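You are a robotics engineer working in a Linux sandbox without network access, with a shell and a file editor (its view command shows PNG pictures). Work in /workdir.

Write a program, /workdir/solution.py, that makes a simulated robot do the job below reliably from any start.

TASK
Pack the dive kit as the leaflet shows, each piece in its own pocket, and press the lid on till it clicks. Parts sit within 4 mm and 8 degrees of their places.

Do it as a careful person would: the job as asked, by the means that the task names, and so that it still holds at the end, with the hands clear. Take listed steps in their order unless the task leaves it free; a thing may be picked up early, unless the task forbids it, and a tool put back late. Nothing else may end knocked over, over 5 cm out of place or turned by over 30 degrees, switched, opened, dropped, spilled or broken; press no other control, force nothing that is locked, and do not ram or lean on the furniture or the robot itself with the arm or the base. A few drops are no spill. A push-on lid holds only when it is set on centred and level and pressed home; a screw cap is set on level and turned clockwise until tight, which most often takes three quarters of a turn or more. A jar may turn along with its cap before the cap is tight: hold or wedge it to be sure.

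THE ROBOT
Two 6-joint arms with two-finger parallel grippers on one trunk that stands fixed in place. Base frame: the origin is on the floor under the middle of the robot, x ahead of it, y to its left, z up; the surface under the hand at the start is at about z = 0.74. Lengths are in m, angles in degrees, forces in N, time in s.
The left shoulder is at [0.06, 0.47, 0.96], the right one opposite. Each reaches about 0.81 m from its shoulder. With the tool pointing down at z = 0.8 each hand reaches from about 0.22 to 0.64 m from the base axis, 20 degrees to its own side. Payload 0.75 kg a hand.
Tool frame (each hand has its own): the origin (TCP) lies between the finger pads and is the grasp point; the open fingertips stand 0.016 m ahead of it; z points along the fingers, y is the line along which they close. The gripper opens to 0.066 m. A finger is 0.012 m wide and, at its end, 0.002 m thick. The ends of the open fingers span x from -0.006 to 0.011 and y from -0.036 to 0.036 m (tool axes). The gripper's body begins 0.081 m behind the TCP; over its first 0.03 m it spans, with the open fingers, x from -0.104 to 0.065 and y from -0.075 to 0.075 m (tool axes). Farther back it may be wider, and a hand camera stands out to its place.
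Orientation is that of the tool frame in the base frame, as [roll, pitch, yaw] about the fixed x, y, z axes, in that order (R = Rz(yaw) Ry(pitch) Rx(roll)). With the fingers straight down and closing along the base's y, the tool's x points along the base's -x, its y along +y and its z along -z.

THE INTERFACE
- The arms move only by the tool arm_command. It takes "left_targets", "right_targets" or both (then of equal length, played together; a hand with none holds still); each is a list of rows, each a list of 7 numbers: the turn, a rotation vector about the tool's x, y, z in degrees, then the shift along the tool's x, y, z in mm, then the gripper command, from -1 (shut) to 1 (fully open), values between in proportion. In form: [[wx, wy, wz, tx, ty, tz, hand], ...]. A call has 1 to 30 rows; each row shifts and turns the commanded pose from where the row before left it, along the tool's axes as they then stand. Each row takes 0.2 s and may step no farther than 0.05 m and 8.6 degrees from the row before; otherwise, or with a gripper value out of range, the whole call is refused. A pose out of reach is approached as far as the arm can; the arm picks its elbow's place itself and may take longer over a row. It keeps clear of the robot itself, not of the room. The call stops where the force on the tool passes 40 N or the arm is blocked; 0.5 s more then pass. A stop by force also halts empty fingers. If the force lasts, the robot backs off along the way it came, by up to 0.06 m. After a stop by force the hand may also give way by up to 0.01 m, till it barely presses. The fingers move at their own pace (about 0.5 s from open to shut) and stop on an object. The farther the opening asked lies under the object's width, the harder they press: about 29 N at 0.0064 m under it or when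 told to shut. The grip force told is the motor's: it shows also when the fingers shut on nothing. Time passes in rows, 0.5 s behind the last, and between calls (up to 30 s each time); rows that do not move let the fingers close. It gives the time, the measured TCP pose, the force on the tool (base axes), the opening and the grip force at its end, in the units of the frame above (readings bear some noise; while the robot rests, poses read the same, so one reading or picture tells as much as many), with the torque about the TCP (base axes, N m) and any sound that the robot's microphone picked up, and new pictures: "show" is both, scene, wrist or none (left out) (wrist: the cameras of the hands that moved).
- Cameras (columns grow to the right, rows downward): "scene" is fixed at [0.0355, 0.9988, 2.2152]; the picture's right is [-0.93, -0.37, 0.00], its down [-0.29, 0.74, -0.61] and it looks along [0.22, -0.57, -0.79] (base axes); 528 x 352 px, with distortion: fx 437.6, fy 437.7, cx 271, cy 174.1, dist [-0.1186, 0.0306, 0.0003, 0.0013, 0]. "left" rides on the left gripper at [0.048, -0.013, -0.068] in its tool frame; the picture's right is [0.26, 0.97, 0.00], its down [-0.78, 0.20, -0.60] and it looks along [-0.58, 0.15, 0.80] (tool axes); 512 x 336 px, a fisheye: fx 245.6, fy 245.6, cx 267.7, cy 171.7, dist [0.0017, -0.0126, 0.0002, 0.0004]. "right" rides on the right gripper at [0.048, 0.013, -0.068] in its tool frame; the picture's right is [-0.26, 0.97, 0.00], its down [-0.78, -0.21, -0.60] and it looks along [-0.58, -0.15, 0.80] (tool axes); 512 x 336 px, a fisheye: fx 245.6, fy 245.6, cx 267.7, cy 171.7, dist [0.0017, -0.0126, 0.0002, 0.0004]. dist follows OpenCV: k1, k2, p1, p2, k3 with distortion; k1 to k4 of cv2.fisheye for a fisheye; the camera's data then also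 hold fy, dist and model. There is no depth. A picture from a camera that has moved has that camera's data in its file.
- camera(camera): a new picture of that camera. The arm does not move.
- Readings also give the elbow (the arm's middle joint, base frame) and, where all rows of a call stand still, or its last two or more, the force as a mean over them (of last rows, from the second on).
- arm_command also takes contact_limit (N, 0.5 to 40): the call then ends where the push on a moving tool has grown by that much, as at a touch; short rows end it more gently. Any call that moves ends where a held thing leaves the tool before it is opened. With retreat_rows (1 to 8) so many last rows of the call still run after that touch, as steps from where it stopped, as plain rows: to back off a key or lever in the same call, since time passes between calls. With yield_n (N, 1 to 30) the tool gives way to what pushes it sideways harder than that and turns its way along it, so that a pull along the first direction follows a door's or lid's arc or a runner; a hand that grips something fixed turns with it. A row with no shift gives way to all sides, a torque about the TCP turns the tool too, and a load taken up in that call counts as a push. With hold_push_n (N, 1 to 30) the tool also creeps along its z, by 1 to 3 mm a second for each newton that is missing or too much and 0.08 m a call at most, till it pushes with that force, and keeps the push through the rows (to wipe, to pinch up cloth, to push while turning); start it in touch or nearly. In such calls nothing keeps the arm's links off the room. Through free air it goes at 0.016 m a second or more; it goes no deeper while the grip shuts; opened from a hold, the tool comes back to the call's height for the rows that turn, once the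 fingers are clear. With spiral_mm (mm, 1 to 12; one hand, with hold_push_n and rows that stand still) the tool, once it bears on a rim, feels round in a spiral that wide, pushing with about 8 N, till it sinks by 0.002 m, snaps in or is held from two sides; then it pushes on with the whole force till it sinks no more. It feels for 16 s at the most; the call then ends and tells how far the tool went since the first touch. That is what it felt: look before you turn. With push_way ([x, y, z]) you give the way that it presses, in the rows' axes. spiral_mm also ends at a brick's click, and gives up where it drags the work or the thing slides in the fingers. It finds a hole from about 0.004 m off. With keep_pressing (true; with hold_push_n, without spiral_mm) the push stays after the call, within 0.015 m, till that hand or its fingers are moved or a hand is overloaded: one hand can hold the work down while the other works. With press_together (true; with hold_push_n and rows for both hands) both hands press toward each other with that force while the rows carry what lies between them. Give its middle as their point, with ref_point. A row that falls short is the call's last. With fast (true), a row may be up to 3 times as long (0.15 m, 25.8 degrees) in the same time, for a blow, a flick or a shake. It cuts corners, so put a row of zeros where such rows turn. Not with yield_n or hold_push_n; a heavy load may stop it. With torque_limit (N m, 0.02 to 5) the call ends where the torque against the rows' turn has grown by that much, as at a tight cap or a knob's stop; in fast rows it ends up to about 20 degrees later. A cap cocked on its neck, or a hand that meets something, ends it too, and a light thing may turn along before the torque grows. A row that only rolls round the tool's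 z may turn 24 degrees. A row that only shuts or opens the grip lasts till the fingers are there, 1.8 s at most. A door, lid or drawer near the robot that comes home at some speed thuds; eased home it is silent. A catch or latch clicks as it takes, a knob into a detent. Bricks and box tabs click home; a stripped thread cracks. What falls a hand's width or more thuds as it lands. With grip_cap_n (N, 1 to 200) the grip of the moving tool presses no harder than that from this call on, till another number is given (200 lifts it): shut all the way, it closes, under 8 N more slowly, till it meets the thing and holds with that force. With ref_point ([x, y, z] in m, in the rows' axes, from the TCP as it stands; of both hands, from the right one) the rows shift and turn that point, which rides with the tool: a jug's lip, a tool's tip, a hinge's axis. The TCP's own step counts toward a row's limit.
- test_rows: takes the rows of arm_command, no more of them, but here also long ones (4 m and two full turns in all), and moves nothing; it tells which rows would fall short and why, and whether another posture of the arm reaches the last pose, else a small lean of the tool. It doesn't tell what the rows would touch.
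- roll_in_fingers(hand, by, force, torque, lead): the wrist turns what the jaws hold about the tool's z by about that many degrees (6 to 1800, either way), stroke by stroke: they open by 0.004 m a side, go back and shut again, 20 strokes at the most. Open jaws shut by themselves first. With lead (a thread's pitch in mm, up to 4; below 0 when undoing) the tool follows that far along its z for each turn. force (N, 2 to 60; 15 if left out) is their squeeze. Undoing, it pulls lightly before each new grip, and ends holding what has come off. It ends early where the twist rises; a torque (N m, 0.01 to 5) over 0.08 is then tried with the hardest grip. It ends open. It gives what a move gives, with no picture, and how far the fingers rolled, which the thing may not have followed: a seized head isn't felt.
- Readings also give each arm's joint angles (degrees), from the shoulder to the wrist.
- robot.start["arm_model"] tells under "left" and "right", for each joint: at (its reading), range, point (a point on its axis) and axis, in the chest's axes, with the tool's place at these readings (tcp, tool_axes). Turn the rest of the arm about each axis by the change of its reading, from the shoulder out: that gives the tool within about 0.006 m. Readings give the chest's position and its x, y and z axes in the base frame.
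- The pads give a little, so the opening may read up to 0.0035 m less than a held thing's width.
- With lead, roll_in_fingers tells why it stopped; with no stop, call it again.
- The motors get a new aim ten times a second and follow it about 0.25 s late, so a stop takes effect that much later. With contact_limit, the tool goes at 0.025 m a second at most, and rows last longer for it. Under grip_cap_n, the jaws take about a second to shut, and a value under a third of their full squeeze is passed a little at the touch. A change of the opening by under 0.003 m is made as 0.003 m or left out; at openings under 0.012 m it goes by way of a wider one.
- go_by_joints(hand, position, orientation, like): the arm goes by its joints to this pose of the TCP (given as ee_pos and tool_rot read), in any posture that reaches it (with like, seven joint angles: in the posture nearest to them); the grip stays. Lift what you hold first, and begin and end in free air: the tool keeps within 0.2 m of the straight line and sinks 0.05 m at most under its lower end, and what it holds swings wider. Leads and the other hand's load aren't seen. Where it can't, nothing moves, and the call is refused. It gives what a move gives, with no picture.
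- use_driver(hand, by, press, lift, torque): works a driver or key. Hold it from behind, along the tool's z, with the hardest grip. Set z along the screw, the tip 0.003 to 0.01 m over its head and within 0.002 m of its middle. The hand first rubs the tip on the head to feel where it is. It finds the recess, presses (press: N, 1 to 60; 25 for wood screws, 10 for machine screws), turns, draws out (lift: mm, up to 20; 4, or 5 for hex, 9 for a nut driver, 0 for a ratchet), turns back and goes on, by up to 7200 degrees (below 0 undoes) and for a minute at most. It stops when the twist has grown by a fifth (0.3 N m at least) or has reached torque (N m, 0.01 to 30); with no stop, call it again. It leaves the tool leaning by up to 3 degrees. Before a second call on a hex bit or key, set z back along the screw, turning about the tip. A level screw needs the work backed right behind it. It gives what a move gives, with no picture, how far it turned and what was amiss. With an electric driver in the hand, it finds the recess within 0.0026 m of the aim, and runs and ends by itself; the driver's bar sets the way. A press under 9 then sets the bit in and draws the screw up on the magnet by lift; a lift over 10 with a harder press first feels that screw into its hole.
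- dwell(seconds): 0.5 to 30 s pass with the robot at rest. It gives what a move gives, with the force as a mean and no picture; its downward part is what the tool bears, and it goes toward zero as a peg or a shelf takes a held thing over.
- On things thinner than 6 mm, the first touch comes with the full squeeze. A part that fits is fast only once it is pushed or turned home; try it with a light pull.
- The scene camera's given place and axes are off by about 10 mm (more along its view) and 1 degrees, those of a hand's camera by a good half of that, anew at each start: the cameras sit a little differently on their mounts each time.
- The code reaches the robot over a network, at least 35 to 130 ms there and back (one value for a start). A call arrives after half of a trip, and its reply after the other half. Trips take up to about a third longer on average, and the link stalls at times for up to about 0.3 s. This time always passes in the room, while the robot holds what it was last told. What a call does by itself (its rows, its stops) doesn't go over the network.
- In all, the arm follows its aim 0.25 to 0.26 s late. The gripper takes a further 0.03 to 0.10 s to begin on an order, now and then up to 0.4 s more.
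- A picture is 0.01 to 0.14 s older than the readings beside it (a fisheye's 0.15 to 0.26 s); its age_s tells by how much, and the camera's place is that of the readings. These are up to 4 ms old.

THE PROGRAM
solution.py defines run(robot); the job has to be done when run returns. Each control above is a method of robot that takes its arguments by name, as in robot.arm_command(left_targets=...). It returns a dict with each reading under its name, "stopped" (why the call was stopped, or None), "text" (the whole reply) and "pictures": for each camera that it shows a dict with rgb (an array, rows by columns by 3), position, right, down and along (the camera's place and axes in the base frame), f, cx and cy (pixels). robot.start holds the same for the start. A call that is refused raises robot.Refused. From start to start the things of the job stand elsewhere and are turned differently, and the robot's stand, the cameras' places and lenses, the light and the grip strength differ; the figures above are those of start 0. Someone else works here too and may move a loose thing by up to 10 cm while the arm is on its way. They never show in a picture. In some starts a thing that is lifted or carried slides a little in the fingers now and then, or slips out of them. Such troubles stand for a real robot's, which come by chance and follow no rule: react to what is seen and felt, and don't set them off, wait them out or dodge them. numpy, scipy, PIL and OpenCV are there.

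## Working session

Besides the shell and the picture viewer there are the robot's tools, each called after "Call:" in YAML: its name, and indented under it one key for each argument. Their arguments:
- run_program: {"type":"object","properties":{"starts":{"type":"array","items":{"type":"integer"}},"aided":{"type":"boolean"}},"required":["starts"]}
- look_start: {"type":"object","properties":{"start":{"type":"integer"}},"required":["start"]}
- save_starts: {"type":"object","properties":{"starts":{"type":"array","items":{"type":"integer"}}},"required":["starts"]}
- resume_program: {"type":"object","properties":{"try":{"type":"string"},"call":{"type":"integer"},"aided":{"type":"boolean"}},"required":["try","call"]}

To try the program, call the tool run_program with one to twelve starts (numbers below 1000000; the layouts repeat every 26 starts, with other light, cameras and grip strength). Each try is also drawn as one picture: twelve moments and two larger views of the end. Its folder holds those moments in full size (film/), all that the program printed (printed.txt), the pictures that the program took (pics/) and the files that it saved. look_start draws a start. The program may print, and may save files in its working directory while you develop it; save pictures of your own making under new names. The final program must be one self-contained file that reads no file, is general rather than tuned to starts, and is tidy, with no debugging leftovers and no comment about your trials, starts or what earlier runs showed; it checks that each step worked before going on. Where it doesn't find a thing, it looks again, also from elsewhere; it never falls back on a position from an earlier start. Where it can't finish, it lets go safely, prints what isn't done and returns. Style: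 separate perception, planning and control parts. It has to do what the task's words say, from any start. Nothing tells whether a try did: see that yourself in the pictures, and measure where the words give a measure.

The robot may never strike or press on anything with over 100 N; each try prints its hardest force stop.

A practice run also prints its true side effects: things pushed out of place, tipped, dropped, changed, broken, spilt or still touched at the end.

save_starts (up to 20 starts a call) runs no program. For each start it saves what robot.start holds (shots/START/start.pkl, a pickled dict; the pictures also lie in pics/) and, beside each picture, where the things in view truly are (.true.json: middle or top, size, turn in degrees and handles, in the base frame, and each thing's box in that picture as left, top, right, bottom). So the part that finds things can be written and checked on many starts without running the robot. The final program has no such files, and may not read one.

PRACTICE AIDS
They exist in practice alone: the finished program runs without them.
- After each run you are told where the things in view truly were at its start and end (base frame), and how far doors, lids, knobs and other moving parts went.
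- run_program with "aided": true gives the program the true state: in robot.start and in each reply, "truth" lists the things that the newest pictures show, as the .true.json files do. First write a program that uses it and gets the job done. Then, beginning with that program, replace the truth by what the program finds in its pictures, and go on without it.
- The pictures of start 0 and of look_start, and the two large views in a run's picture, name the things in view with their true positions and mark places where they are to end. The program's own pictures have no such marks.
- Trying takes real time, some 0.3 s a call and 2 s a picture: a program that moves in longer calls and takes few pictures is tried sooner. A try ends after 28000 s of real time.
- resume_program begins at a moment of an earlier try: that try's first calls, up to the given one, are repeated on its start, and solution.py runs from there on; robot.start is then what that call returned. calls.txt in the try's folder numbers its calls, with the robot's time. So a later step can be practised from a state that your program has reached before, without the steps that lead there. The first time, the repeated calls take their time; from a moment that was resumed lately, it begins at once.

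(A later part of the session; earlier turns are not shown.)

```bash
cd /workdir && cat dev/base.py dev/kin.py dev/cam.py dev/ecommon.py dev/build_exp.sh
```

```text
import numpy as np, cv2, pickle, os, time
from scipy.spatial.transform import Rotation as Rot

def rpy(a): return Rot.from_euler('xyz', a, degrees=True).as_matrix()
def rotv(v): return Rot.from_rotvec(np.radians(v)).as_matrix()
def logv(R): return np.degrees(Rot.from_matrix(R).as_rotvec())
def Rz(a): return rotv([0,0,a])
def Ry(a): return rotv([0,a,0])
def Rx(a): return rotv([a,0,0])
DOWN = np.diag([-1.,1,-1])
def tool_R(yaw, tilt=0., tilt_dir=None):
    """yaw 0: default. tilt: fingers lean towards direction tilt_dir (default: yaw)."""
    if tilt_dir is None: tilt_dir = yaw
    return Rz(tilt_dir) @ Ry(-tilt) @ Rz(yaw - tilt_dir) @ DOWN

class Exp:
    def __init__(s, robot):
        s.r = robot; s.last = robot.start; s.log = [('start', {}, s.strip(robot.start))]
        s.cmd = {h: s.meas(h) for h in ('left','right')}
        s.grip = {'left':1.,'right':1.}
    def strip(s, d): return d
    def meas(s, h): return np.array(s.last[h+'_ee_pos']), rpy(s.last[h+'_tool_rot'])
    def call(s, name, **kw):
        t=time.time()
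        r = getattr(s.r, name)(**kw)
        if 'left_ee_pos' in r or 'right_ee_pos' in r: s.last = {**s.last, **r}
        s.log.append((name, kw, r, {h:(s.cmd[h][0].copy(), s.cmd[h][1].copy()) for h in s.cmd}))
        return r
    def rows(s, h, p, R, step=0.03, ang=7., hold=0):
        p0,R0 = s.cmd[h]; w = logv(R0.T@R); d = np.array(p)-p0
        n = int(max(1, np.ceil(np.linalg.norm(d)/step), np.ceil(np.linalg.norm(w)/ang)))
        out=[]
        for k in range(n):
            Rk = R0@rotv(w*k/n)
            out.append([*(w/n), *(Rk.T@d/n*1000), s.grip[h]])
        out += [[0,0,0,0,0,0,s.grip[h]]]*hold
        return [[float(x) for x in r] for r in out]
    def move(s, h, p, R, show=None, step=0.03, hold=0, quiet=False, **kw):
        rows = s.rows(h,p,R,step=step,hold=hold)
        s.cmd[h] = (np.array(p,float), R)
        while rows:
            part, rows = rows[:30], rows[30:]
            a = {h+'_targets':part, **kw}
            if show and not rows: a['show']=show
            r = s.call('arm_command', **a)
        pm,Rm = s.meas(h)
        if not quiet: print(h,'cmd',np.round(p,4),'err mm',np.round((pm-p)*1000,1),'deg',np.round(logv(Rm@R.T),1),'F',r[h+'_contact_force'],'q',r[h+'_joint angles'],'t',r['clock'],r['stopped'])
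        return r
    def save(s): pickle.dump(s.log, open('log.pkl','wb'))
import numpy as np
from base import *
UP=np.hypot(0.3,0.05955); BEND=np.degrees(np.arctan2(0.05955,0.3)); FORE=0.3; HAND=0.2
SH={'left':np.array([0.06,0.47,0.96]),'right':np.array([0.06,-0.47,0.96])}
SG={'left':-1.,'right':1.}
LO=np.array([-175,-104,2,-175,-105,-175.]); HI=np.array([175,70,178,175,126,175.])
FLIP=np.diag([1.,1,1])
def fk(h,q,frames=False):
    s=SG[h]
    R1=Rz(s*q[0]); R2=R1@Ry(q[1]); e=SH[h]+R2@np.array([0.05955,0,0.3]); R3=R2@Ry(q[2])
    w=e+R3[:,2]*FORE; R4=R3@Rz(s*q[3]); R5=R4@Ry(q[4]); R6=R5@Rz(s*q[5]); p=w+R6[:,2]*HAND
    if frames: return p,R6,[SH[h],SH[h],e,w,w,w],[s*R1[:,2],R1[:,1],R1[:,1],s*R3[:,2],R4[:,1],s*R5[:,2]]
    return p,R6
def ik(h,p,R):
    s=SG[h]; w=np.array(p)-HAND*R[:,2]-SH[h]
    a=np.degrees(np.arctan2(w[1],w[0])); r=np.hypot(w[0],w[1]); d=np.hypot(r,w[2])
    c=(d*d-UP*UP-FORE*FORE)/(2*UP*FORE)
    if abs(c)>1: return None
    el=np.arccos(c); q2=np.degrees(np.arctan2(r,w[2])-np.arctan2(FORE*np.sin(el),UP+FORE*c))-BEND; q3=np.degrees(el)+BEND
    M=(Rz(a)@Ry(q2+q3)).T@R
    q5=np.degrees(np.arccos(np.clip(M[2,2],-1,1))); q4=np.degrees(np.arctan2(M[1,2],M[0,2])); q6=np.degrees(np.arctan2(M[2,1],-M[2,0]))
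    return np.array([s*a,q2,q3,s*q4,q5,s*q6])
def jac(h,q):
    p,R,P,A=fk(h,q,True)
    return np.array([np.r_[np.cross(a,p-o),a] for o,a in zip(P,A)]).T
if __name__=='__main__':
    log=pickle.load(open('runs/004_start0/log.pkl','rb'))
    for l in log[::3]:
        r=l[2]
        for h in ('left','right'):
            q=np.delete(r[h+'_joint angles'],2); p,R=fk(h,q)
            print(h,np.round((p-r[h+'_ee_pos'])*1000,1),np.round(logv(R.T@rpy(r[h+'_tool_rot'])),2), np.round(ik(h,r[h+'_ee_pos'],rpy(r[h+'_tool_rot']))-q,2))
import numpy as np, cv2
class Cam:
    def __init__(s, d):
        s.rgb=d['rgb']; s.p=np.array(d['position'],float)
        R=np.array([d['right'],d['down'],d['along']],float).T
        u,_,vt=np.linalg.svd(R); s.R=u@vt
        s.f=d['f']; s.fy=d.get('fy',d['f']); s.cx=d['cx']; s.cy=d['cy']; s.dist=np.array(d['dist']); s.fish=d['model']=='fisheye'
    def proj_c(s,X):
        if s.fish:
            r=np.hypot(X[...,0],X[...,1])+1e-12; th=np.arctan2(r,X[...,2]); t2=th*th; k=s.dist
            td=th*(1+t2*(k[0]+t2*(k[1]+t2*(k[2]+t2*k[3]))))
            return np.stack([s.cx+s.f*td*X[...,0]/r, s.cy+s.fy*td*X[...,1]/r],-1)
        x=X[...,0]/X[...,2]; y=X[...,1]/X[...,2]; r2=x*x+y*y; k1,k2,p1,p2,k3=s.dist
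        g=1+r2*(k1+r2*(k2+r2*k3))
        return np.stack([s.cx+s.f*(x*g+2*p1*x*y+p2*(r2+2*x*x)), s.cy+s.fy*(y*g+p1*(r2+2*y*y)+2*p2*x*y)],-1)
    def proj(s,P): return s.proj_c((np.asarray(P,float)-s.p)@s.R)
    def ray_c(s,uv):
        uv=np.asarray(uv,float); x=(uv[...,0]-s.cx)/s.f; y=(uv[...,1]-s.cy)/s.fy
        if s.fish:
            td=np.hypot(x,y)+1e-12; th=td.copy(); k=s.dist
            for _ in range(8):
                t2=th*th; th=td/(1+t2*(k[0]+t2*(k[1]+t2*(k[2]+t2*k[3]))))
            return np.stack([np.sin(th)*x/td,np.sin(th)*y/td,np.cos(th)],-1)
        p=cv2.undistortPoints(uv.reshape(-1,1,2),np.array([[s.f,0,s.cx],[0,s.fy,s.cy],[0,0,1]]),s.dist).reshape(uv.shape)
        v=np.concatenate([p,np.ones(p.shape[:-1]+(1,))],-1); return v/np.linalg.norm(v,axis=-1,keepdims=True)
    def ray(s,uv): return s.ray_c(uv)@s.R.T
    def onz(s,uv,z):
        d=s.ray(uv); return s.p+d*((z-s.p[2])/d[...,2])[...,None]
    def rect(s,O,ex,ey,w,h):
        """image whose pixel (c,r) is O+c*ex+r*ey"""
        c,r=np.meshgrid(np.arange(w),np.arange(h))
        uv=s.proj(np.array(O)+c[...,None]*np.array(ex)+r[...,None]*np.array(ey)).astype(np.float32)
        return cv2.remap(s.rgb,uv[...,0],uv[...,1],cv2.INTER_CUBIC)
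def jmove(e,h,q,show=None,hold=0,step=0.035):
    p0,R0=e.cmd[h]; q0=ik(h,p0,R0); p1,R1=fk(h,q)
    n=int(max(1,np.ceil(np.linalg.norm(p1-p0)/step),np.ceil(np.abs(q-q0).max()/5)))
    while True:
        rows=[]; pp,RR=p0,R0
        for k in range(1,n+1):
            p,R=fk(h,q0+(q-q0)*k/n)
            rows.append([*logv(RR.T@R),*(RR.T@(p-pp)*1000),e.grip[h]]); pp,RR=p,R
        a=np.array(rows)
        if np.linalg.norm(a[:,:3],axis=1).max()<8.4 and np.linalg.norm(a[:,3:6],axis=1).max()<48: break
        n+=1
    rows+=[[0,0,0,0,0,0,e.grip[h]]]*hold
    rows=[[float(x) for x in r] for r in rows]
    e.cmd[h]=(p1,R1)
    while rows:
        part,rows=rows[:30],rows[30:]
        a={h+'_targets':part}
        if show and not rows: a['show']=show
        r=e.call('arm_command',**a)
    if r['stopped']: print('STOP',r['stopped'])
    return r
def ok(q): return q is not None and (q>LO+3).all() and (q<HI-3).all() and q[2]>24 and abs(q[3])<70 and q[4]>15
#!/bin/bash
cd /workdir
( cat dev/base.py; sed -e '/^from base/d' -e '/^if __name__/,$d' dev/kin.py; cat "$@" ) > solution.py
```

View /workdir/start0/pics/000_scene.png

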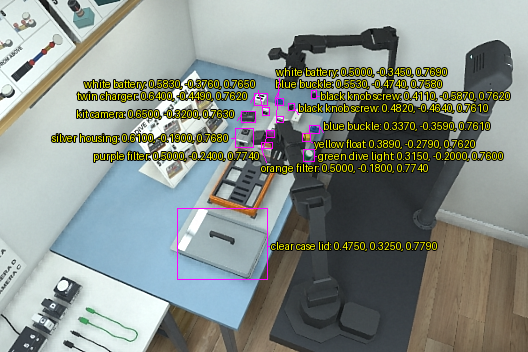

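```bash
cd /workdir && ls view | head -100; ls runs/004_start0 runs/004_start0/pics | head -80; head -60 alltrue.txt
```

```text
a.png
b.png
c.png
s0_left.png
s0_right.png
s0_scene.png
s1_left.png
s1_right.png
s1_scene.png
scenes0.png
scenes18.png
scenes9.png
runs/004_start0:
calls.txt
film
film.png
log.pkl
pics
printed.txt
solution.py

runs/004_start0/pics:
000_left.json
000_left.png
000_right.json
000_right.png
000_scene.json
000_scene.png
001_left.json
001_left.png
002_left.json
002_left.png
003_left.json
003_left.png
004_left.json
004_left.png
006_left.json
006_left.png
007_left.json
007_left.png
008_left.json
008_left.png
009_left.json
009_left.png
011_left.json
011_left.png
012_right.json
012_right.png
013_right.json
013_right.png
015_right.json
015_right.png
016_right.json
016_right.png
017_right.json
017_right.png
018_right.json
018_right.png
021_right.json
021_right.png
021_scene.json
021_scene.png
022_right.json
022_right.png
023_right.json
023_right.png
024_right.json
024_right.png
--- start 0
  black knob screw   [0.411, -0.587, 0.762] yaw    22.0 tilt 180 z [0.74, 0.785] size [0.025, 0.025, 0.045]
  black knob screw   [0.482, -0.464, 0.761] yaw   173.0 tilt  90 z [0.747, 0.775] size [0.025, 0.025, 0.045]
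  blue buckle        [0.337, -0.359, 0.761] yaw  -178.0 tilt   0 z [0.748, 0.774] size [0.04, 0.026, 0.026]
  blue buckle        [0.553, -0.474, 0.758] yaw    36.0 tilt  15 z [0.739, 0.776] size [0.04, 0.026, 0.026]
  clear case lid     [0.475, 0.325, 0.779] yaw     1.0 tilt   0 z [0.748, 0.81] size [0.286, 0.196, 0.062]
  green dive light   [0.315, -0.2, 0.76] yaw  -167.0 tilt  20 z [0.738, 0.783] size [0.04, 0.04, 0.03]
  kit camera         [0.65, -0.32, 0.763] yaw    18.0 tilt   0 z [0.748, 0.779] size [0.066, 0.046, 0.031]
  orange filter      [0.5, -0.18, 0.774] yaw     0.0 tilt   0 z [0.752, 0.796] size [0.052, 0.01, 0.044]
  purple filter      [0.5, -0.24, 0.774] yaw     0.0 tilt   0 z [0.752, 0.796] size [0.052, 0.01, 0.044]
  red filter         [0.5, -0.21, 0.774] yaw     0.0 tilt   0 z [0.752, 0.796] size [0.052, 0.01, 0.044]
  silver housing     [0.61, -0.19, 0.768] yaw   -85.0 tilt   0 z [0.748, 0.788] size [0.08, 0.058, 0.04]
  twin charger       [0.64, -0.449, 0.762] yaw     1.0 tilt   0 z [0.748, 0.776] size [0.05, 0.044, 0.028]
  white battery      [0.5, -0.345, 0.769] yaw     0.0 tilt   0 z [0.752, 0.786] size [0.032, 0.011, 0.034]
  white battery      [0.5, -0.315, 0.769] yaw     0.0 tilt   0 z [0.752, 0.786] size [0.032, 0.011, 0.034]
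  white battery      [0.583, -0.376, 0.765] yaw    -4.0 tilt   0 z [0.748, 0.782] size [0.032, 0.011, 0.034]
  yellow float       [0.389, -0.279, 0.762] yaw  -156.0 tilt   0 z [0.748, 0.776] size [0.11, 0.028, 0.028]
--- start 1
  black knob screw   [0.471, -0.407, 0.761] yaw    17.0 tilt  90 z [0.748, 0.773] size [0.025, 0.025, 0.045]
  black knob screw   [0.576, -0.29, 0.761] yaw    71.0 tilt  90 z [0.748, 0.773] size [0.025, 0.025, 0.045]
  blue buckle        [0.353, -0.352, 0.761] yaw   132.0 tilt   0 z [0.748, 0.774] size [0.04, 0.026, 0.026]
  blue buckle        [0.417, -0.528, 0.753] yaw   102.0 tilt   0 z [0.74, 0.766] size [0.04, 0.026, 0.026]
  clear case lid     [0.476, 0.349, 0.779] yaw    35.0 tilt   0 z [0.748, 0.81] size [0.286, 0.196, 0.062]
  green dive light   [0.684, -0.247, 0.755] yaw  -178.0 tilt   0 z [0.74, 0.77] size [0.04, 0.04, 0.03]
  kit camera         [0.496, -0.542, 0.755] yaw  -170.0 tilt   0 z [0.74, 0.771] size [0.066, 0.046, 0.031]
  orange filter      [0.5, -0.18, 0.774] yaw     0.0 tilt   0 z [0.752, 0.796] size [0.052, 0.01, 0.044]
  purple filter      [0.5, -0.24, 0.774] yaw     0.0 tilt   0 z [0.752, 0.796] size [0.052, 0.01, 0.044]
  red filter         [0.5, -0.21, 0.774] yaw     0.0 tilt   0 z [0.752, 0.796] size [0.052, 0.01, 0.044]
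  silver housing     [0.701, -0.397, 0.764] yaw    42.0 tilt   6 z [0.74, 0.788] size [0.08, 0.058, 0.04]
  twin charger       [0.587, -0.387, 0.762] yaw   -49.0 tilt   0 z [0.748, 0.776] size [0.05, 0.044, 0.028]
  white battery      [0.5, -0.345, 0.769] yaw     0.0 tilt   0 z [0.752, 0.786] size [0.032, 0.011, 0.034]
  white battery      [0.5, -0.315, 0.769] yaw     0.0 tilt   0 z [0.752, 0.786] size [0.032, 0.011, 0.034]
  white battery      [0.65, -0.48, 0.757] yaw   166.0 tilt   0 z [0.74, 0.774] size [0.032, 0.011, 0.034]
  yellow float       [0.352, -0.225, 0.762] yaw   159.0 tilt   0 z [0.748, 0.776] size [0.11, 0.028, 0.028]
--- start 2
  black knob screw   [0.333, -0.547, 0.762] yaw   -33.0 tilt 180 z [0.74, 0.785] size [0.025, 0.025, 0.045]
  black knob screw   [0.643, -0.551, 0.762] yaw    -4.0 tilt 180 z [0.74, 0.785] size [0.025, 0.025, 0.045]
  blue buckle        [0.318, -0.473, 0.753] yaw   -12.0 tilt   0 z [0.74, 0.766] size [0.04, 0.026, 0.026]
  blue buckle        [0.585, -0.388, 0.761] yaw   -46.0 tilt   0 z [0.748, 0.774] size [0.04, 0.026, 0.026]
  clear case lid     [0.565, 0.348, 0.778] yaw   -91.0 tilt   2 z [0.74, 0.816] size [0.286, 0.196, 0.062]
  green dive light   [0.503, -0.452, 0.763] yaw    39.0 tilt   0 z [0.748, 0.778] size [0.04, 0.04, 0.03]
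  kit camera         [0.671, -0.316, 0.761] yaw  -121.0 tilt   9 z [0.74, 0.782] size [0.066, 0.046, 0.031]
  orange filter      [0.5, -0.18, 0.774] yaw     0.0 tilt   0 z [0.752, 0.796] size [0.052, 0.01, 0.044]
  purple filter      [0.5, -0.24, 0.774] yaw     0.0 tilt   0 z [0.752, 0.796] size [0.052, 0.01, 0.044]
  red filter         [0.5, -0.21, 0.774] yaw     0.0 tilt   0 z [0.752, 0.796] size [0.052, 0.01, 0.044]
  silver housing     [0.631, -0.188, 0.768] yaw   -25.0 tilt   0 z [0.748, 0.788] size [0.08, 0.058, 0.04]
  twin charger       [0.596, -0.469, 0.76] yaw   -64.0 tilt  13 z [0.74, 0.781] size [0.05, 0.044, 0.028]
  white battery      [0.5, -0.345, 0.769] yaw     0.0 tilt   0 z [0.752, 0.786] size [0.032, 0.011, 0.034]
  white battery      [0.5, -0.315, 0.769] yaw     0.0 tilt   0 z [0.752, 0.786] size [0.032, 0.011, 0.034]
  white battery      [0.566, -0.298, 0.765] yaw   -33.0 tilt   0 z [0.748, 0.782] size [0.032, 0.011, 0.034]
  yellow float       [0.393, -0.173, 0.762] yaw   -27.0 tilt   0 z [0.748, 0.776] size [0.11, 0.028, 0.028]
--- start 3
  black knob screw   [0.422, -0.167, 0.761] yaw  -165.0 tilt  90 z [0.748, 0.773] size [0.025, 0.025, 0.045]
  black knob screw   [0.603, -0.425, 0.761] yaw    83.0 tilt  90 z [0.748, 0.773] size [0.025, 0.025, 0.045]
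  blue buckle        [0.319, -0.431, 0.76] yaw    40.0 tilt  20 z [0.739, 0.78] size [0.04, 0.026, 0.026]
  blue buckle        [0.566, -0.543, 0.753] yaw    47.0 tilt   0 z [0.74, 0.766] size [0.04, 0.026, 0.026]
  clear case lid     [0.5, 0.308, 0.779] yaw     0.0 tilt   0 z [0.748, 0.81] size [0.286, 0.196, 0.062]
  green dive light   [0.436, -0.513, 0.755] yaw    66.0 tilt   0 z [0.74, 0.77] size [0.04, 0.04, 0.03]
  kit camera         [0.722, -0.331, 0.755] yaw   179.0 tilt   0 z [0.74, 0.771] size [0.066, 0.046, 0.031]
  orange filter      [0.5, -0.18, 0.774] yaw     0.0 tilt   0 z [0.752, 0.796] size [0.052, 0.01, 0.044]
```

```bash
cd /workdir && cat dev/caseba2.py dev/errm.py dev/mont.py; cat dev/e2.py
```

```text
import sys; sys.path.insert(0,'dev')
from caseba import *
C=pickle.load(open('dev/C.pkl','rb'))
P=POCK.copy()
np.set_printoptions(suppress=True,linewidth=160)
for it in range(7):
    X,T,I,F=model(P); JX=[]
    for k in range(P.size):
        Q=P.copy(); Q.flat[k]+=1; JX.append(model(Q)[0]-X)
    JX=np.array(JX); H=np.eye(P.size)*0.02; g=-0.02*(P-POCK).ravel()
    for c in C:
        refine(c,P,c.Rc,c.E,(5,3,2) if it<3 else (2,))
        ok,N=measure(c,c.Rc,c.E,X,T,5 if it<3 else 2,c.mask); ok&=visible(P,X,I,F,c.E)
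        d=X[ok]-c.E; L=np.linalg.norm(d,axis=1); Nw=N[ok]@c.Rc.T*(c.f/L)[:,None]; r=(d*Nw).sum(1)
        w=1/(1+(r/(1.5 if it<3 else 0.5))**2)
        A=np.einsum('kni,ni->nk',JX[:,ok],Nw); B=np.c_[Nw,np.cross(d,Nw)]
        A=A-B@np.linalg.solve((B.T*w)@B+np.eye(6)*1e-3,(B.T*w)@A)
        H+=(A.T*w)@A; g-=(A.T*w)@r
    # gauge: scale by pocket centres, centre by foam outline
    for v in (np.eye(P.size)[15*5],np.eye(P.size)[15*5+1]): H+=1e6*np.outer(v,v); g-=1e6*v*(v@P.ravel())
    v=np.zeros(P.shape); v[:15,:2]=POCK[:15,:2]; v=v.ravel()/np.linalg.norm(v); H+=1e6*np.outer(v,v)
    P+=np.linalg.solve(H,g).reshape(P.shape)
    print(it,np.mean([c.q for c in C]),np.min([c.q for c in C]))
print(np.round(P,2))
pickle.dump((C,P),open('dev/C2.pkl','wb'))
mont([overlay(c,P,2) for c in C[66::22]][:2],'view/a.png',1,1)
import sys; sys.path.insert(0,'dev')
from caseba import *
np.set_printoptions(suppress=True,linewidth=180,precision=2)
C,P=pickle.load(open('dev/C2.pkl','rb')); SC=1.012; RC=Rz(-90)
C=[c for c in C if c.q>0.85]; print(len(C))
def grav(h,q):
    p,R,Pp,A=fk(h,q,True); e=Pp[2]; w=Pp[3]
    coms=[(1,0.8,(Pp[1]+e)/2+0),(2,0.8,(e+w)/2),(4,0.4,w+R[:,2]*0.04),(5,0.6,w+R@[-0.015,0,0.10])]
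    return np.array([sum(np.cross(c-Pp[j],[0,0,-9.81*m])@A[j] for k,m,c in coms if k>=j) for j in range(6)])
G={}
for c in C:
    h=c.h; p,R=np.array(c.l[h+'_ee_pos']),rpy(c.l[h+'_tool_rot'])
    c.mp=R.T@(c.p-p); c.mR=R.T@c.R
    G.setdefault((c.s,h),[]).append(c)
for (s,h),L in G.items():
    mp=np.mean([c.mp for c in L],0); mR=Rot.from_matrix([c.mR for c in L]).mean().as_matrix()
    if s==0: print(h,mp*1000,np.round(mR,4).tolist(),np.std([c.mp for c in L],0)*1000)
    for c in L:
        R=c.R@mR.T; c.qq=ik(h,c.p-R@mp,R); c.g=grav(h,c.qq); c.mp0=mp; c.mR0=mR
        c.Et=c.O+RC@c.E/SC; c.Rt=RC@c.Rc
def resid(L,f):
    out=[]
    for c in L:
        E,R,dz=f(c); out.append(np.r_[(c.Et+[0,0,dz]-E)*1000,logv(c.Rt@R.T)*3])
    return np.array(out)
def mk(x,mode):
    def f(c):
        q=c.qq+x[:6]
        if mode>=1: q=q+x[13:19]*c.g
        p,R=fk(c.h,q)
        if mode>=2:
            B=rotv(x[19:22]); p=SH[c.h]+B@(p-SH[c.h])+x[22:25]/1000; R=B@R
        return p+R@(c.mp0+x[6:9]/1000),R@c.mR0@rotv(x[9:12]),x[12]/1000
    return f
if __name__=='__main__':
  for k,L in G.items():
    print(k,'raw',resid(L,mk(np.zeros(30),0)).mean(0)/[1,1,1,3,3,3],resid(L,mk(np.zeros(30),0)).std(0)/[1,1,1,3,3,3])
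    for mode in (0,1,2):
        pri=np.r_[[3]*6,[4]*3,[.5]*3,10,[.5,.5,.5,3,3,3],[1]*3,[5]*3]
        r=least_squares(lambda x:np.r_[resid(L,mk(x,mode)).ravel(),x/pri*0.5],np.zeros(25))
        print('  ',mode,resid(L,mk(r.x,mode)).std(0)/[1,1,1,3,3,3],'off',r.x[:6],'mount',r.x[6:12],'dz',r.x[12].round(1),r.x[13:19] if mode else '',r.x[19:] if mode>1 else '')
import sys, cv2, numpy as np
def mont(files, out, cols=2, scale=1.5, rot=False):
    ims=[]
    for f in files:
        i=cv2.imread(f) if isinstance(f,str) else f
        if rot: i=i[::-1,::-1].copy()
        i=cv2.resize(i,None,fx=scale,fy=scale,interpolation=cv2.INTER_CUBIC)
        if isinstance(f,str): cv2.putText(i,f.split('/')[-1][:-4],(5,18),0,0.6,(0,255,255),2)
        ims.append(i)
    H=max(i.shape[0] for i in ims); W=max(i.shape[1] for i in ims)
    ims=[np.pad(i,((0,H-i.shape[0]),(0,W-i.shape[1]),(0,0))) for i in ims]
    while len(ims)%cols: ims.append(np.zeros_like(ims[0]))
    cv2.imwrite(out,np.vstack([np.hstack(ims[r:r+cols]) for r in range(0,len(ims),cols)]))
if __name__=='__main__':
    mont(sys.argv[5:],sys.argv[1],int(sys.argv[2]),float(sys.argv[3]),int(sys.argv[4]))
def jmove(e,h,q,show=None,hold=0,step=0.035):
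    p0,R0=e.cmd[h]; q0=ik(h,p0,R0); p1,R1=fk(h,q)
    n=int(max(1,np.ceil(np.linalg.norm(p1-p0)/step),np.ceil(np.abs(q-q0).max()/5)))
    while True:
        rows=[]; pp,RR=p0,R0
        for k in range(1,n+1):
            p,R=fk(h,q0+(q-q0)*k/n)
            rows.append([*logv(RR.T@R),*(RR.T@(p-pp)*1000),e.grip[h]]); pp,RR=p,R
        a=np.array(rows)
        if np.linalg.norm(a[:,:3],axis=1).max()<8.4 and np.linalg.norm(a[:,3:6],axis=1).max()<48: break
        n+=1
    rows+=[[0,0,0,0,0,0,e.grip[h]]]*hold
    rows=[[float(x) for x in r] for r in rows]
    e.cmd[h]=(p1,R1)
    while rows:
        part,rows=rows[:30],rows[30:]
        a={h+'_targets':part}
        if show and not rows: a['show']=show
        r=e.call('arm_command',**a)
    if r['stopped']: print('STOP',r['stopped'])
    return r
def ok(q): return q is not None and (q>LO+3).all() and (q<HI-3).all() and q[2]>24 and abs(q[3])<70 and q[4]>15
def run(robot):
    e = Exp(robot); rng=np.random.default_rng(int(robot.start['left_ee_pos'][1]*1e4)%1000)
    case=np.array([t for t in robot.start['truth'] if t['name']=='red filter'][0]['centre'])+[0.01,0.24,0]
    try:
        for h in ('left','right'):
            other='right' if h=='left' else 'left'
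            e.move(other,[0.35,0.40*(1 if other=='left' else -1),1.0],tool_R(0))
            sg=1 if h=='left' else -1
            e.move(h,[0.55,0.25*sg,1.0],tool_R(0,30))
            for g in (1,0.3,-0.4,-1,1):
                e.grip[h]=g; e.move(h,[0.55,0.25*sg,1.0],tool_R(0,30),hold=3,show='wrist',quiet=True)
            n=0
            while n<22:
                yaw=rng.uniform(-130,130)-40*sg; p=case+[rng.uniform(-.12,.06),rng.uniform(-.13,.13)+0.04*sg,0]; p[2]=rng.uniform(0.86,0.95)
                R=tool_R(yaw,rng.uniform(-10,35),-45*sg+rng.uniform(-60,60))
                q=ik(h,p,R)
                if not ok(q): continue
                c=p+R@[0.048,0,-0.068]; d=R@[-0.58,0.15*sg,0.8]; v=case-c
                if d@v/np.linalg.norm(v)<0.8: continue
                n+=1
                e.grip[h]=1 if n%3 else -1
                jmove(e,h,q,hold=2,show='wrist')
                for k in range(8):
                    dq=rng.normal(0,1,6)*[.6,.8,1.0,1,1,1.5]
                    jmove(e,h,q+dq)
                if n%5==0:
                    e.call('dwell',seconds=3); e.call('dwell',seconds=10)
            e.grip[h]=1
            e.move(h,e.cmd[h][0]*[1,1,0]+[0,0,0.97],e.cmd[h][1],quiet=True)
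            jmove(e,h,ik(h,[0.35,0.40*sg,1.0],tool_R(0)))
    finally:
        e.save()
```

```bash
cd /workdir && python dev/mont.py view/a.png 3 1.2 1 runs/004_start0/pics/0{02,04,07,09,11}_left.png runs/004_start0/pics/0{13,15,16,17,18,22,23}_right.png; python dev/mont.py view/b.png 2 1.7 1 runs/004_start0/pics/0{01,03,06,08}_left.png; cat dev/caseba.py; cat runs/008_start0/printed.txt | head -50
```

```text
import sys; sys.path.insert(0,'dev')
from kin import *; from cam import *; from mont import mont
from scipy.optimize import least_squares
from scipy.sparse import lil_matrix
# u v su sv floor ; su<0 => round
POCK=np.array([[-88,54,83,61,26],[-5,54,69,49,18],[64.5,54,53,47,16],[119,72,-11,11,0],[119,36,-11,11,0],
 [-114.6,-11,13,55,0],[-86.5,-11,13,55,0],[-58.4,-11,13,55,0],[-22,-11,14,35,0],[6,-11,14,35,0],[34,-11,14,35,0],[88,-11,-43,43,16],
 [-67,-67,113,31,14],[31,-67,43,29,12],[92,-67,43,29,12],[0,0,272,182,0]],float)
ZT=0.780
def outline(p,z,n_per=None,fr=None):
    u,v,a,b=p[:4]
    if a<0:
        t=fr*2*np.pi; X=np.c_[u+b/2*np.cos(t),v+b/2*np.sin(t),0*t+z]; T=np.c_[-np.sin(t),np.cos(t),0*t]
    else:
        side=np.floor(fr).astype(int); f=(fr-side)*2-1
        cx=np.array([1,0,-1,0])[side]; cy=np.array([0,1,0,-1])[side]
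        T=np.c_[-cy,cx,0*cx].astype(float); X=np.c_[u+a/2*(cx+T[:,0]*f),v+b/2*(cy+T[:,1]*f),0*f+z]
    return X/1000,T
FR=[]
for p in POCK:
    if p[2]<0: n=max(10,int(p[3]*np.pi/4)); FR.append(np.arange(n)/n)
    else:
        l=[]
        for s,L in enumerate([p[3],p[2],p[3],p[2]]):
            m=(8 if L>150 else 2.5)/L; l.append(s+np.linspace(m,1-m,max(2,int(L/4))))
        FR.append(np.concatenate(l))
def model(P):
    X=[];T=[];I=[];F=[]
    for i,p in enumerate(P):
        for fl in ([0,1] if POCK[i,4]>0 else [0]):
            x,t=outline(p,-p[4]*fl,fr=FR[i]); X.append(x);T.append(t);I+= [i]*len(x);F+=[fl]*len(x)
    return np.vstack(X),np.vstack(T),np.array(I),np.array(F)
def visible(P,X,I,F,E):
    Y=X+(E-X)*((0-X[:,2])/(E[2]-X[:,2]))[:,None]; d=np.abs(Y[:,:2]*1000-P[I,:2])
    ins=np.where(P[I,2]<0,np.hypot(*d.T)<P[I,3]/2-1,(d[:,0]<P[I,2]/2-1)&(d[:,1]<P[I,3]/2-1))
    return (F==0)|ins
def measure(c,R,E,X,T,reach,mask):
    d=X-E; L=np.linalg.norm(d,axis=1); N=np.cross(T,d); N/=np.linalg.norm(N,axis=1)[:,None]
    s=np.arange(-reach-1,reach+1.01,0.5); prof=0
    for a in (-1,0,1):
        Q=X[:,None]+(N[:,None]*s[None,:,None]+a*T[:,None])*(L/c.f)[:,None,None]
        uv=c.proj_c((Q-E)@R).astype(np.float32); prof=prof+cv2.remap(c.img,uv[...,0],uv[...,1],cv2.INTER_LINEAR)/3
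    uv=c.proj_c(d@R); iu=np.clip(uv.round().astype(int),0,[511,335]); ok=mask[iu[:,1],iu[:,0]]
    g=np.linalg.norm(prof[:,2:]-prof[:,:-2],axis=2); ss=s[1:-1]
    pk=np.zeros_like(g,bool); pk[:,1:-1]=(g[:,1:-1]>=g[:,2:])&(g[:,1:-1]>g[:,:-2])
    sc=np.minimum(g,25)*pk*np.exp(-0.5*(ss/(reach*0.7))**2); k=np.clip(sc.argmax(1),1,len(ss)-2); r=np.arange(len(X))
    a,b,cc=g[r,k-1],g[r,k],g[r,k+1]; off=ss[k]+0.5*np.clip(0.5*(a-cc)/(a-2*b+cc-1e-9),-1,1)
    ok&=(b>5)&pk[r,k]
    M=d+N*(off*L/c.f)[:,None]; Nn=np.cross(T,M); Nn/=np.linalg.norm(Nn,axis=1)[:,None]
    return ok,Nn@R
def prep(log,h):
    L=[l[2] for l in log[1:] if h in l[2].get('pictures',{})]
    masks={}
    for op in (0,1):
        st=np.array([l['pictures'][h]['rgb'].max(2) for l in L if (l[h+'_gripper_width']>0.06 if op else l[h+'_gripper_width']<0.003)])
        m=(np.sort(st,0)[-1]<75); m=cv2.morphologyEx(m.astype(np.uint8),cv2.MORPH_CLOSE,np.ones((9,9))); m[[0,-1]]=1; m[:,[0,-1]]=1
        masks[op]=cv2.dilate(m,np.ones((9,9)))==0
    out=[]
    for l in L[5:]:
        c=Cam(l['pictures'][h]); c.img=c.rgb.astype(np.float32); c.mask=masks[int(l[h+'_gripper_width']>0.06)]; c.l=l; c.h=h; out.append(c)
    return out
def coarse(c,R,E):
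    X,T,I,F=model(POCK); k=(F==0); X=X[k][::2];T=T[k][::2]
    g=cv2.GaussianBlur(np.sqrt(c.img)*16,(0,0),2.0); gx=cv2.Sobel(g,-1,1,0)/8; gy=cv2.Sobel(g,-1,0,1)/8
    J=np.dstack([(gx*gx).sum(2),(gx*gy).sum(2),(gy*gy).sum(2)]); J/=(J[...,0]+J[...,2]+4)[...,None]
    J=np.dstack([J[...,0]-J[...,2],2*J[...,1]])*c.mask[...,None]
    best=(-1e9,)
    d=(X-E)@R; t=c.proj_c(d+T@R*1e-3)-c.proj_c(d); t/=np.linalg.norm(t,axis=1)[:,None]; w=np.c_[t[:,1]**2-t[:,0]**2,-2*t[:,0]*t[:,1]]
    g1=np.arange(-8,8.1,0.6); W=np.array([(a,b,cc) for a in g1 for b in g1 for cc in (-6,-4,-2,0,2,4,6)]); Rs=Rot.from_rotvec(np.radians(W)).as_matrix()
    for sc in (-0.012,-0.004,0.004,0.012):
        uv=c.proj_c((d+[0,0,sc])@Rs).astype(np.float32); v=(cv2.remap(J.astype(np.float32),uv[...,0],uv[...,1],cv2.INTER_LINEAR)*w).sum((1,2))
        if v.max()>best[0]: best=(v.max(),Rs[v.argmax()],sc)
    return R@best[1],E-R[:,2]*best[2]
def refine(c,P,R,E,reaches=(8,6,4,3,2,2)):
    X,T,I,F=model(P)
    for reach in reaches:
        vis=visible(P,X,I,F,E); ok,N=measure(c,R,E,X,T,reach,c.mask); ok&=vis
        if reach>3: ok&=F==0
        def res(x): d=(X[ok]-E-x[3:]/1000)@(R@rotv(x[:3])); return (d*N[ok]).sum(1)/np.linalg.norm(d,axis=1)*c.f
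        r=least_squares(lambda x:np.r_[res(x),x*0.1],np.zeros(6),loss='cauchy',f_scale=max(0.4,reach/4)); R=R@rotv(r.x[:3]); E=E+r.x[3:]/1000
    iu=np.clip(c.proj_c((X-E)@R).round().astype(int),0,[511,335]); nv=(vis&c.mask[iu[:,1],iu[:,0]]).sum()
    c.ok=ok;c.N=N;c.Rc=R;c.E=E; c.inl=(np.abs(r.fun[:-6])<0.7).sum(); c.q=c.inl/max(nv,1)
def overlay(c,P,sc=2):
    X,T,I,F=model(P); im=cv2.resize(c.rgb[...,::-1],None,fx=sc,fy=sc,interpolation=cv2.INTER_CUBIC).copy()
    v=visible(P,X,I,F,c.E)
    for u,o in zip(c.proj_c((X[v]-c.E)@c.Rc),c.ok[v]): cv2.circle(im,tuple(((u+0.5)*sc-0.5).round().astype(int)),1,(0,255,0) if o else (0,0,255),-1)
    return im
if __name__=='__main__':
    C=[]
    for s in (0,4,9):
        log=pickle.load(open(f'runs/005_start{s}/log.pkl','rb'))
        O=np.array([0.56 if s==9 else 0.51,0.03,ZT]); RC=Rz(-90)
        for h in ('left','right'):
            for c in prep(log,h):
                c.s=s; c.O=O; R,E=coarse(c,RC.T@c.R,RC.T@(c.p-O)); refine(c,POCK,R,E); C.append(c)
    print(np.round([c.q for c in C],2))
    pickle.dump(C,open('dev/C.pkl','wb'))
    mont([overlay(c,POCK,1) for c in C[::11]],'view/a.png',3,1)
left cmd [0.35 0.4  1.  ] err mm [ 3.5 -2.7 -2.3] deg [-0.4  0.6  0. ] F [10.5, -2.9, 1.3] q [13.6, -9.0, 0.0, 112.1, 0.6, 77.3, 13.4] t 3.0 None
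right cmd [ 0.5  -0.15  0.88] err mm [-2.2 -3.2  0.7] deg [-0.3  0.2 -0.6] F [-11.0, -9.5, 0.6] q [37.0, 35.5, 0.0, 72.3, -3.5, 63.1, 18.9] t 5.4 None
[10.  55.4 50.   0.  50.  10. ] [-0.1 -0.4  0.1  0.4  0.9 -0.4] [0.701, -0.3573, 0.8228] None 
[10.  60.4 40.   0.  50.  10. ] [-0.1 -0.1 -0.3  0.2  1.   0. ] [0.732, -0.3523, 0.8295] None 
[10.  64.4 32.   0.  50.  10. ] [-0.1 -0.8  1.3  0.1  0.2  0.2] [0.7512, -0.3492, 0.8363] None 
[10.  67.4 26.   0.  50.  10. ] [-0.1 -0.2  0.2  0.1  0.5  0. ] [0.7661, -0.3462, 0.8428] None 
[10. 68. 22.  0. 50. 10.] [ 0.1  0.9 -2.3 -0.1  1.   0.4] [0.7793, -0.3419, 0.867] None 
[10. 68. 18.  0. 50. 10.] [ 0.1  2.2 -3.   0.   1.9  0.3] [0.7858, -0.3404, 0.8838] None 
[10. 68. 15.  0. 50. 10.] [ 0.1  1.3  1.1  0.2 -0.3  0.4] [0.7902, -0.3396, 0.893] None 
[10. 68. 13.  0. 50. 10.] [ 0.1  0.2  2.7  0.3 -1.1  0.3] [0.7937, -0.3389, 0.9116] None w a turn about the tool's z of: [160.0, -180.0]
chest position: [-0.0002, 0.0, 0.9601]
chest axes: [[1.0, 0.0, 0.0], [0.0, 1.0, 0.0], [0.0, 0.0, 1.0]]
[10. 68. 20.  0. 50. 10.] [ 0.1 -0.8  1.   0.2 -0.7  0.1] [0.7831, -0.3411, 0.884] None 
[10.  65.4 30.   0.  50.  10. ] [ 0.  -0.4  0.6  0.2 -0.1  0. ] [0.7574, -0.3461, 0.8383] None 
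right cmd [ 0.37 -0.08  0.88] err mm [  2.2  -7.3 -11.7] deg [-1.2 -0.1 -0.3] F [-5.3, -5.1, -3.6] q [51.1, 33.9, 0.0, 77.1, -0.9, 69.9, 11.7] t 182.4 None
right cmd [ 0.37 -0.08  0.8 ] err mm [4.4 1.3 7.4] deg [ 0.1 -1.  -0.2] F [1.6, 2.8, 4.4] q [51.5, 39.7, 0.0, 79.4, -0.8, 60.3, 12.1] t 183.6 None
right cmd [ 0.37 -0.08  0.74] err mm [ 3.   0.1 26. ] deg [-0.3 -0.6 -0.2] F [-2.8, -2.8, -0.6] q [51.5, 44.1, 0.0, 80.1, -0.8, 55.7, 12.1] t 187.2 stopped in row 15 (right hand): the force on the tool changed by as much as was asked; the commanded pose now lies on the row's line, as far along as the tool got
clock: 187.2
 t the tool's z of: [160.0, -180.0]
chest position: [-0.0002, 0.0, 0.9601]
chest axes: [[1.0, 0.0, 0.0], [0.0, 1.0, 0.0], [0.0, 0.0, 1.0]]
stopped in row 15 (right hand): the force on the tool changed by as much as was asked; the commanded pose now lies on the row's line, as far along as the tool got
[0.3725, -0.0809, 0.766] [-0.9, 0.6, -1.5] [51.5, 44.1, 0.0, 80.1, -0.8, 56.0, 12.1] None
[0.3725, -0.081, 0.7661] [-2.1, 0.1, -1.7] [51.5, 44.1, 0.0, 80.1, -0.8, 56.0, 12.1] None
[0.3725, -0.081, 0.7661] [2.1, 2.8, 1.1] [51.5, 44.0, 0.0, 80.1, -0.8, 56.0, 12.1] None
[0.3732, -0.0805, 0.766] [2.2, 2.5, 2.2] [51.5, 44.0, 0.0, 80.1, -0.8, 55.8, 12.1] None
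[0.3733, -0.0804, 0.7659] [1.9, 1.7, 8.0] [51.5, 44.0, 0.0, 80.2, -0.8, 55.7, 12.1] None
[0.3734, -0.0804, 0.7658] [3.0, 4.7, 12.7] [51.5, 44.0, 0.0, 80.2, -0.8, 55.6, 12.1] None
[0.3734, -0.0804, 0.7658] [3.1, 3.8, 13.1] [51.5, 44.0, 0.0, 80.3, -0.8, 55.6, 12.1] None
[0.3734, -0.0804, 0.7658] [2.9, 3.5, 13.5] [51.5, 44.0, 0.0, 80.3, -0.8, 55.5, 12.1] None
up60 [0.3689, -0.0868, 0.7982] [-1.1, -1.6, -6.2] None
right cmd [ 0.37 -0.08  0.74] err mm [ 0.4 -4.5 59.3] deg [-1.5  0.2 -0.3] F [-2.0, -3.3, -1.0] q [51.5, 40.5, 0.0, 79.6, -0.9, 61.3, 12.1] t 196.7 stopped in row 6 (right hand): the force on the tool changed by as much as was asked; the commanded pose now lies on the row's line, as far along as the tool got
clock: 196.7
 ut the tool's z of: [160.0, -180.0]
chest position: [-0.0002, 0.0, 0.9601]
chest axes: [[1.0, 0.0, 0.0], [0.0, 1.0, 0.0], [0.0, 0.0, 1.0]]
stopped in row 6 (right hand): the force on the tool changed by as much as was asked; the commanded pose now lies on the row's line, as far along as the tool got
[0.3704, -0.0846, 0.7993] [-1.1, -0.9, 0.3] [51.5, 40.5, 0.0, 79.6, -0.9, 61.3, 12.1] None
[0.3704, -0.0846, 0.7993] [-1.6, -2.0, -0.4] [51.5, 40.5, 0.0, 79.6, -0.9, 61.3, 12.1] None
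[0.3704, -0.0845, 0.7993] [-1.0, 1.5, 1.4] [51.5, 40.5, 0.0, 79.6, -0.9, 61.3, 12.1] None
[0.3712, -0.0839, 0.7991] [-1.4, -2.7, 3.2] [51.5, 40.5, 0.0, 79.6, -0.9, 61.0, 12.1] None
[0.3719, -0.0828, 0.7979] [1.5, 1.3, 4.5] [51.5, 40.6, 0.0, 79.6, -0.9, 60.4, 12.1] None
[0.3716, -0.0828, 0.7951] [-0.6, -0.3, 5.0] [51.5, 41.0, 0.0, 79.7, -0.9, 60.2, 12.1] None
[0.3716, -0.0829, 0.7949] [-0.8, -1.2, 3.5] [51.5, 41.0, 0.0, 79.7, -0.9, 60.2, 12.1] None
[0.3715, -0.083, 0.7946] [-0.9, -0.8, 4.1] [51.5, 41.0, 0.0, 79.7, -0.9, 60.2, 12.1] None
up60 [0.3681, -0.0887, 0.8309] [-0.6, -1.0, -6.4] None
```

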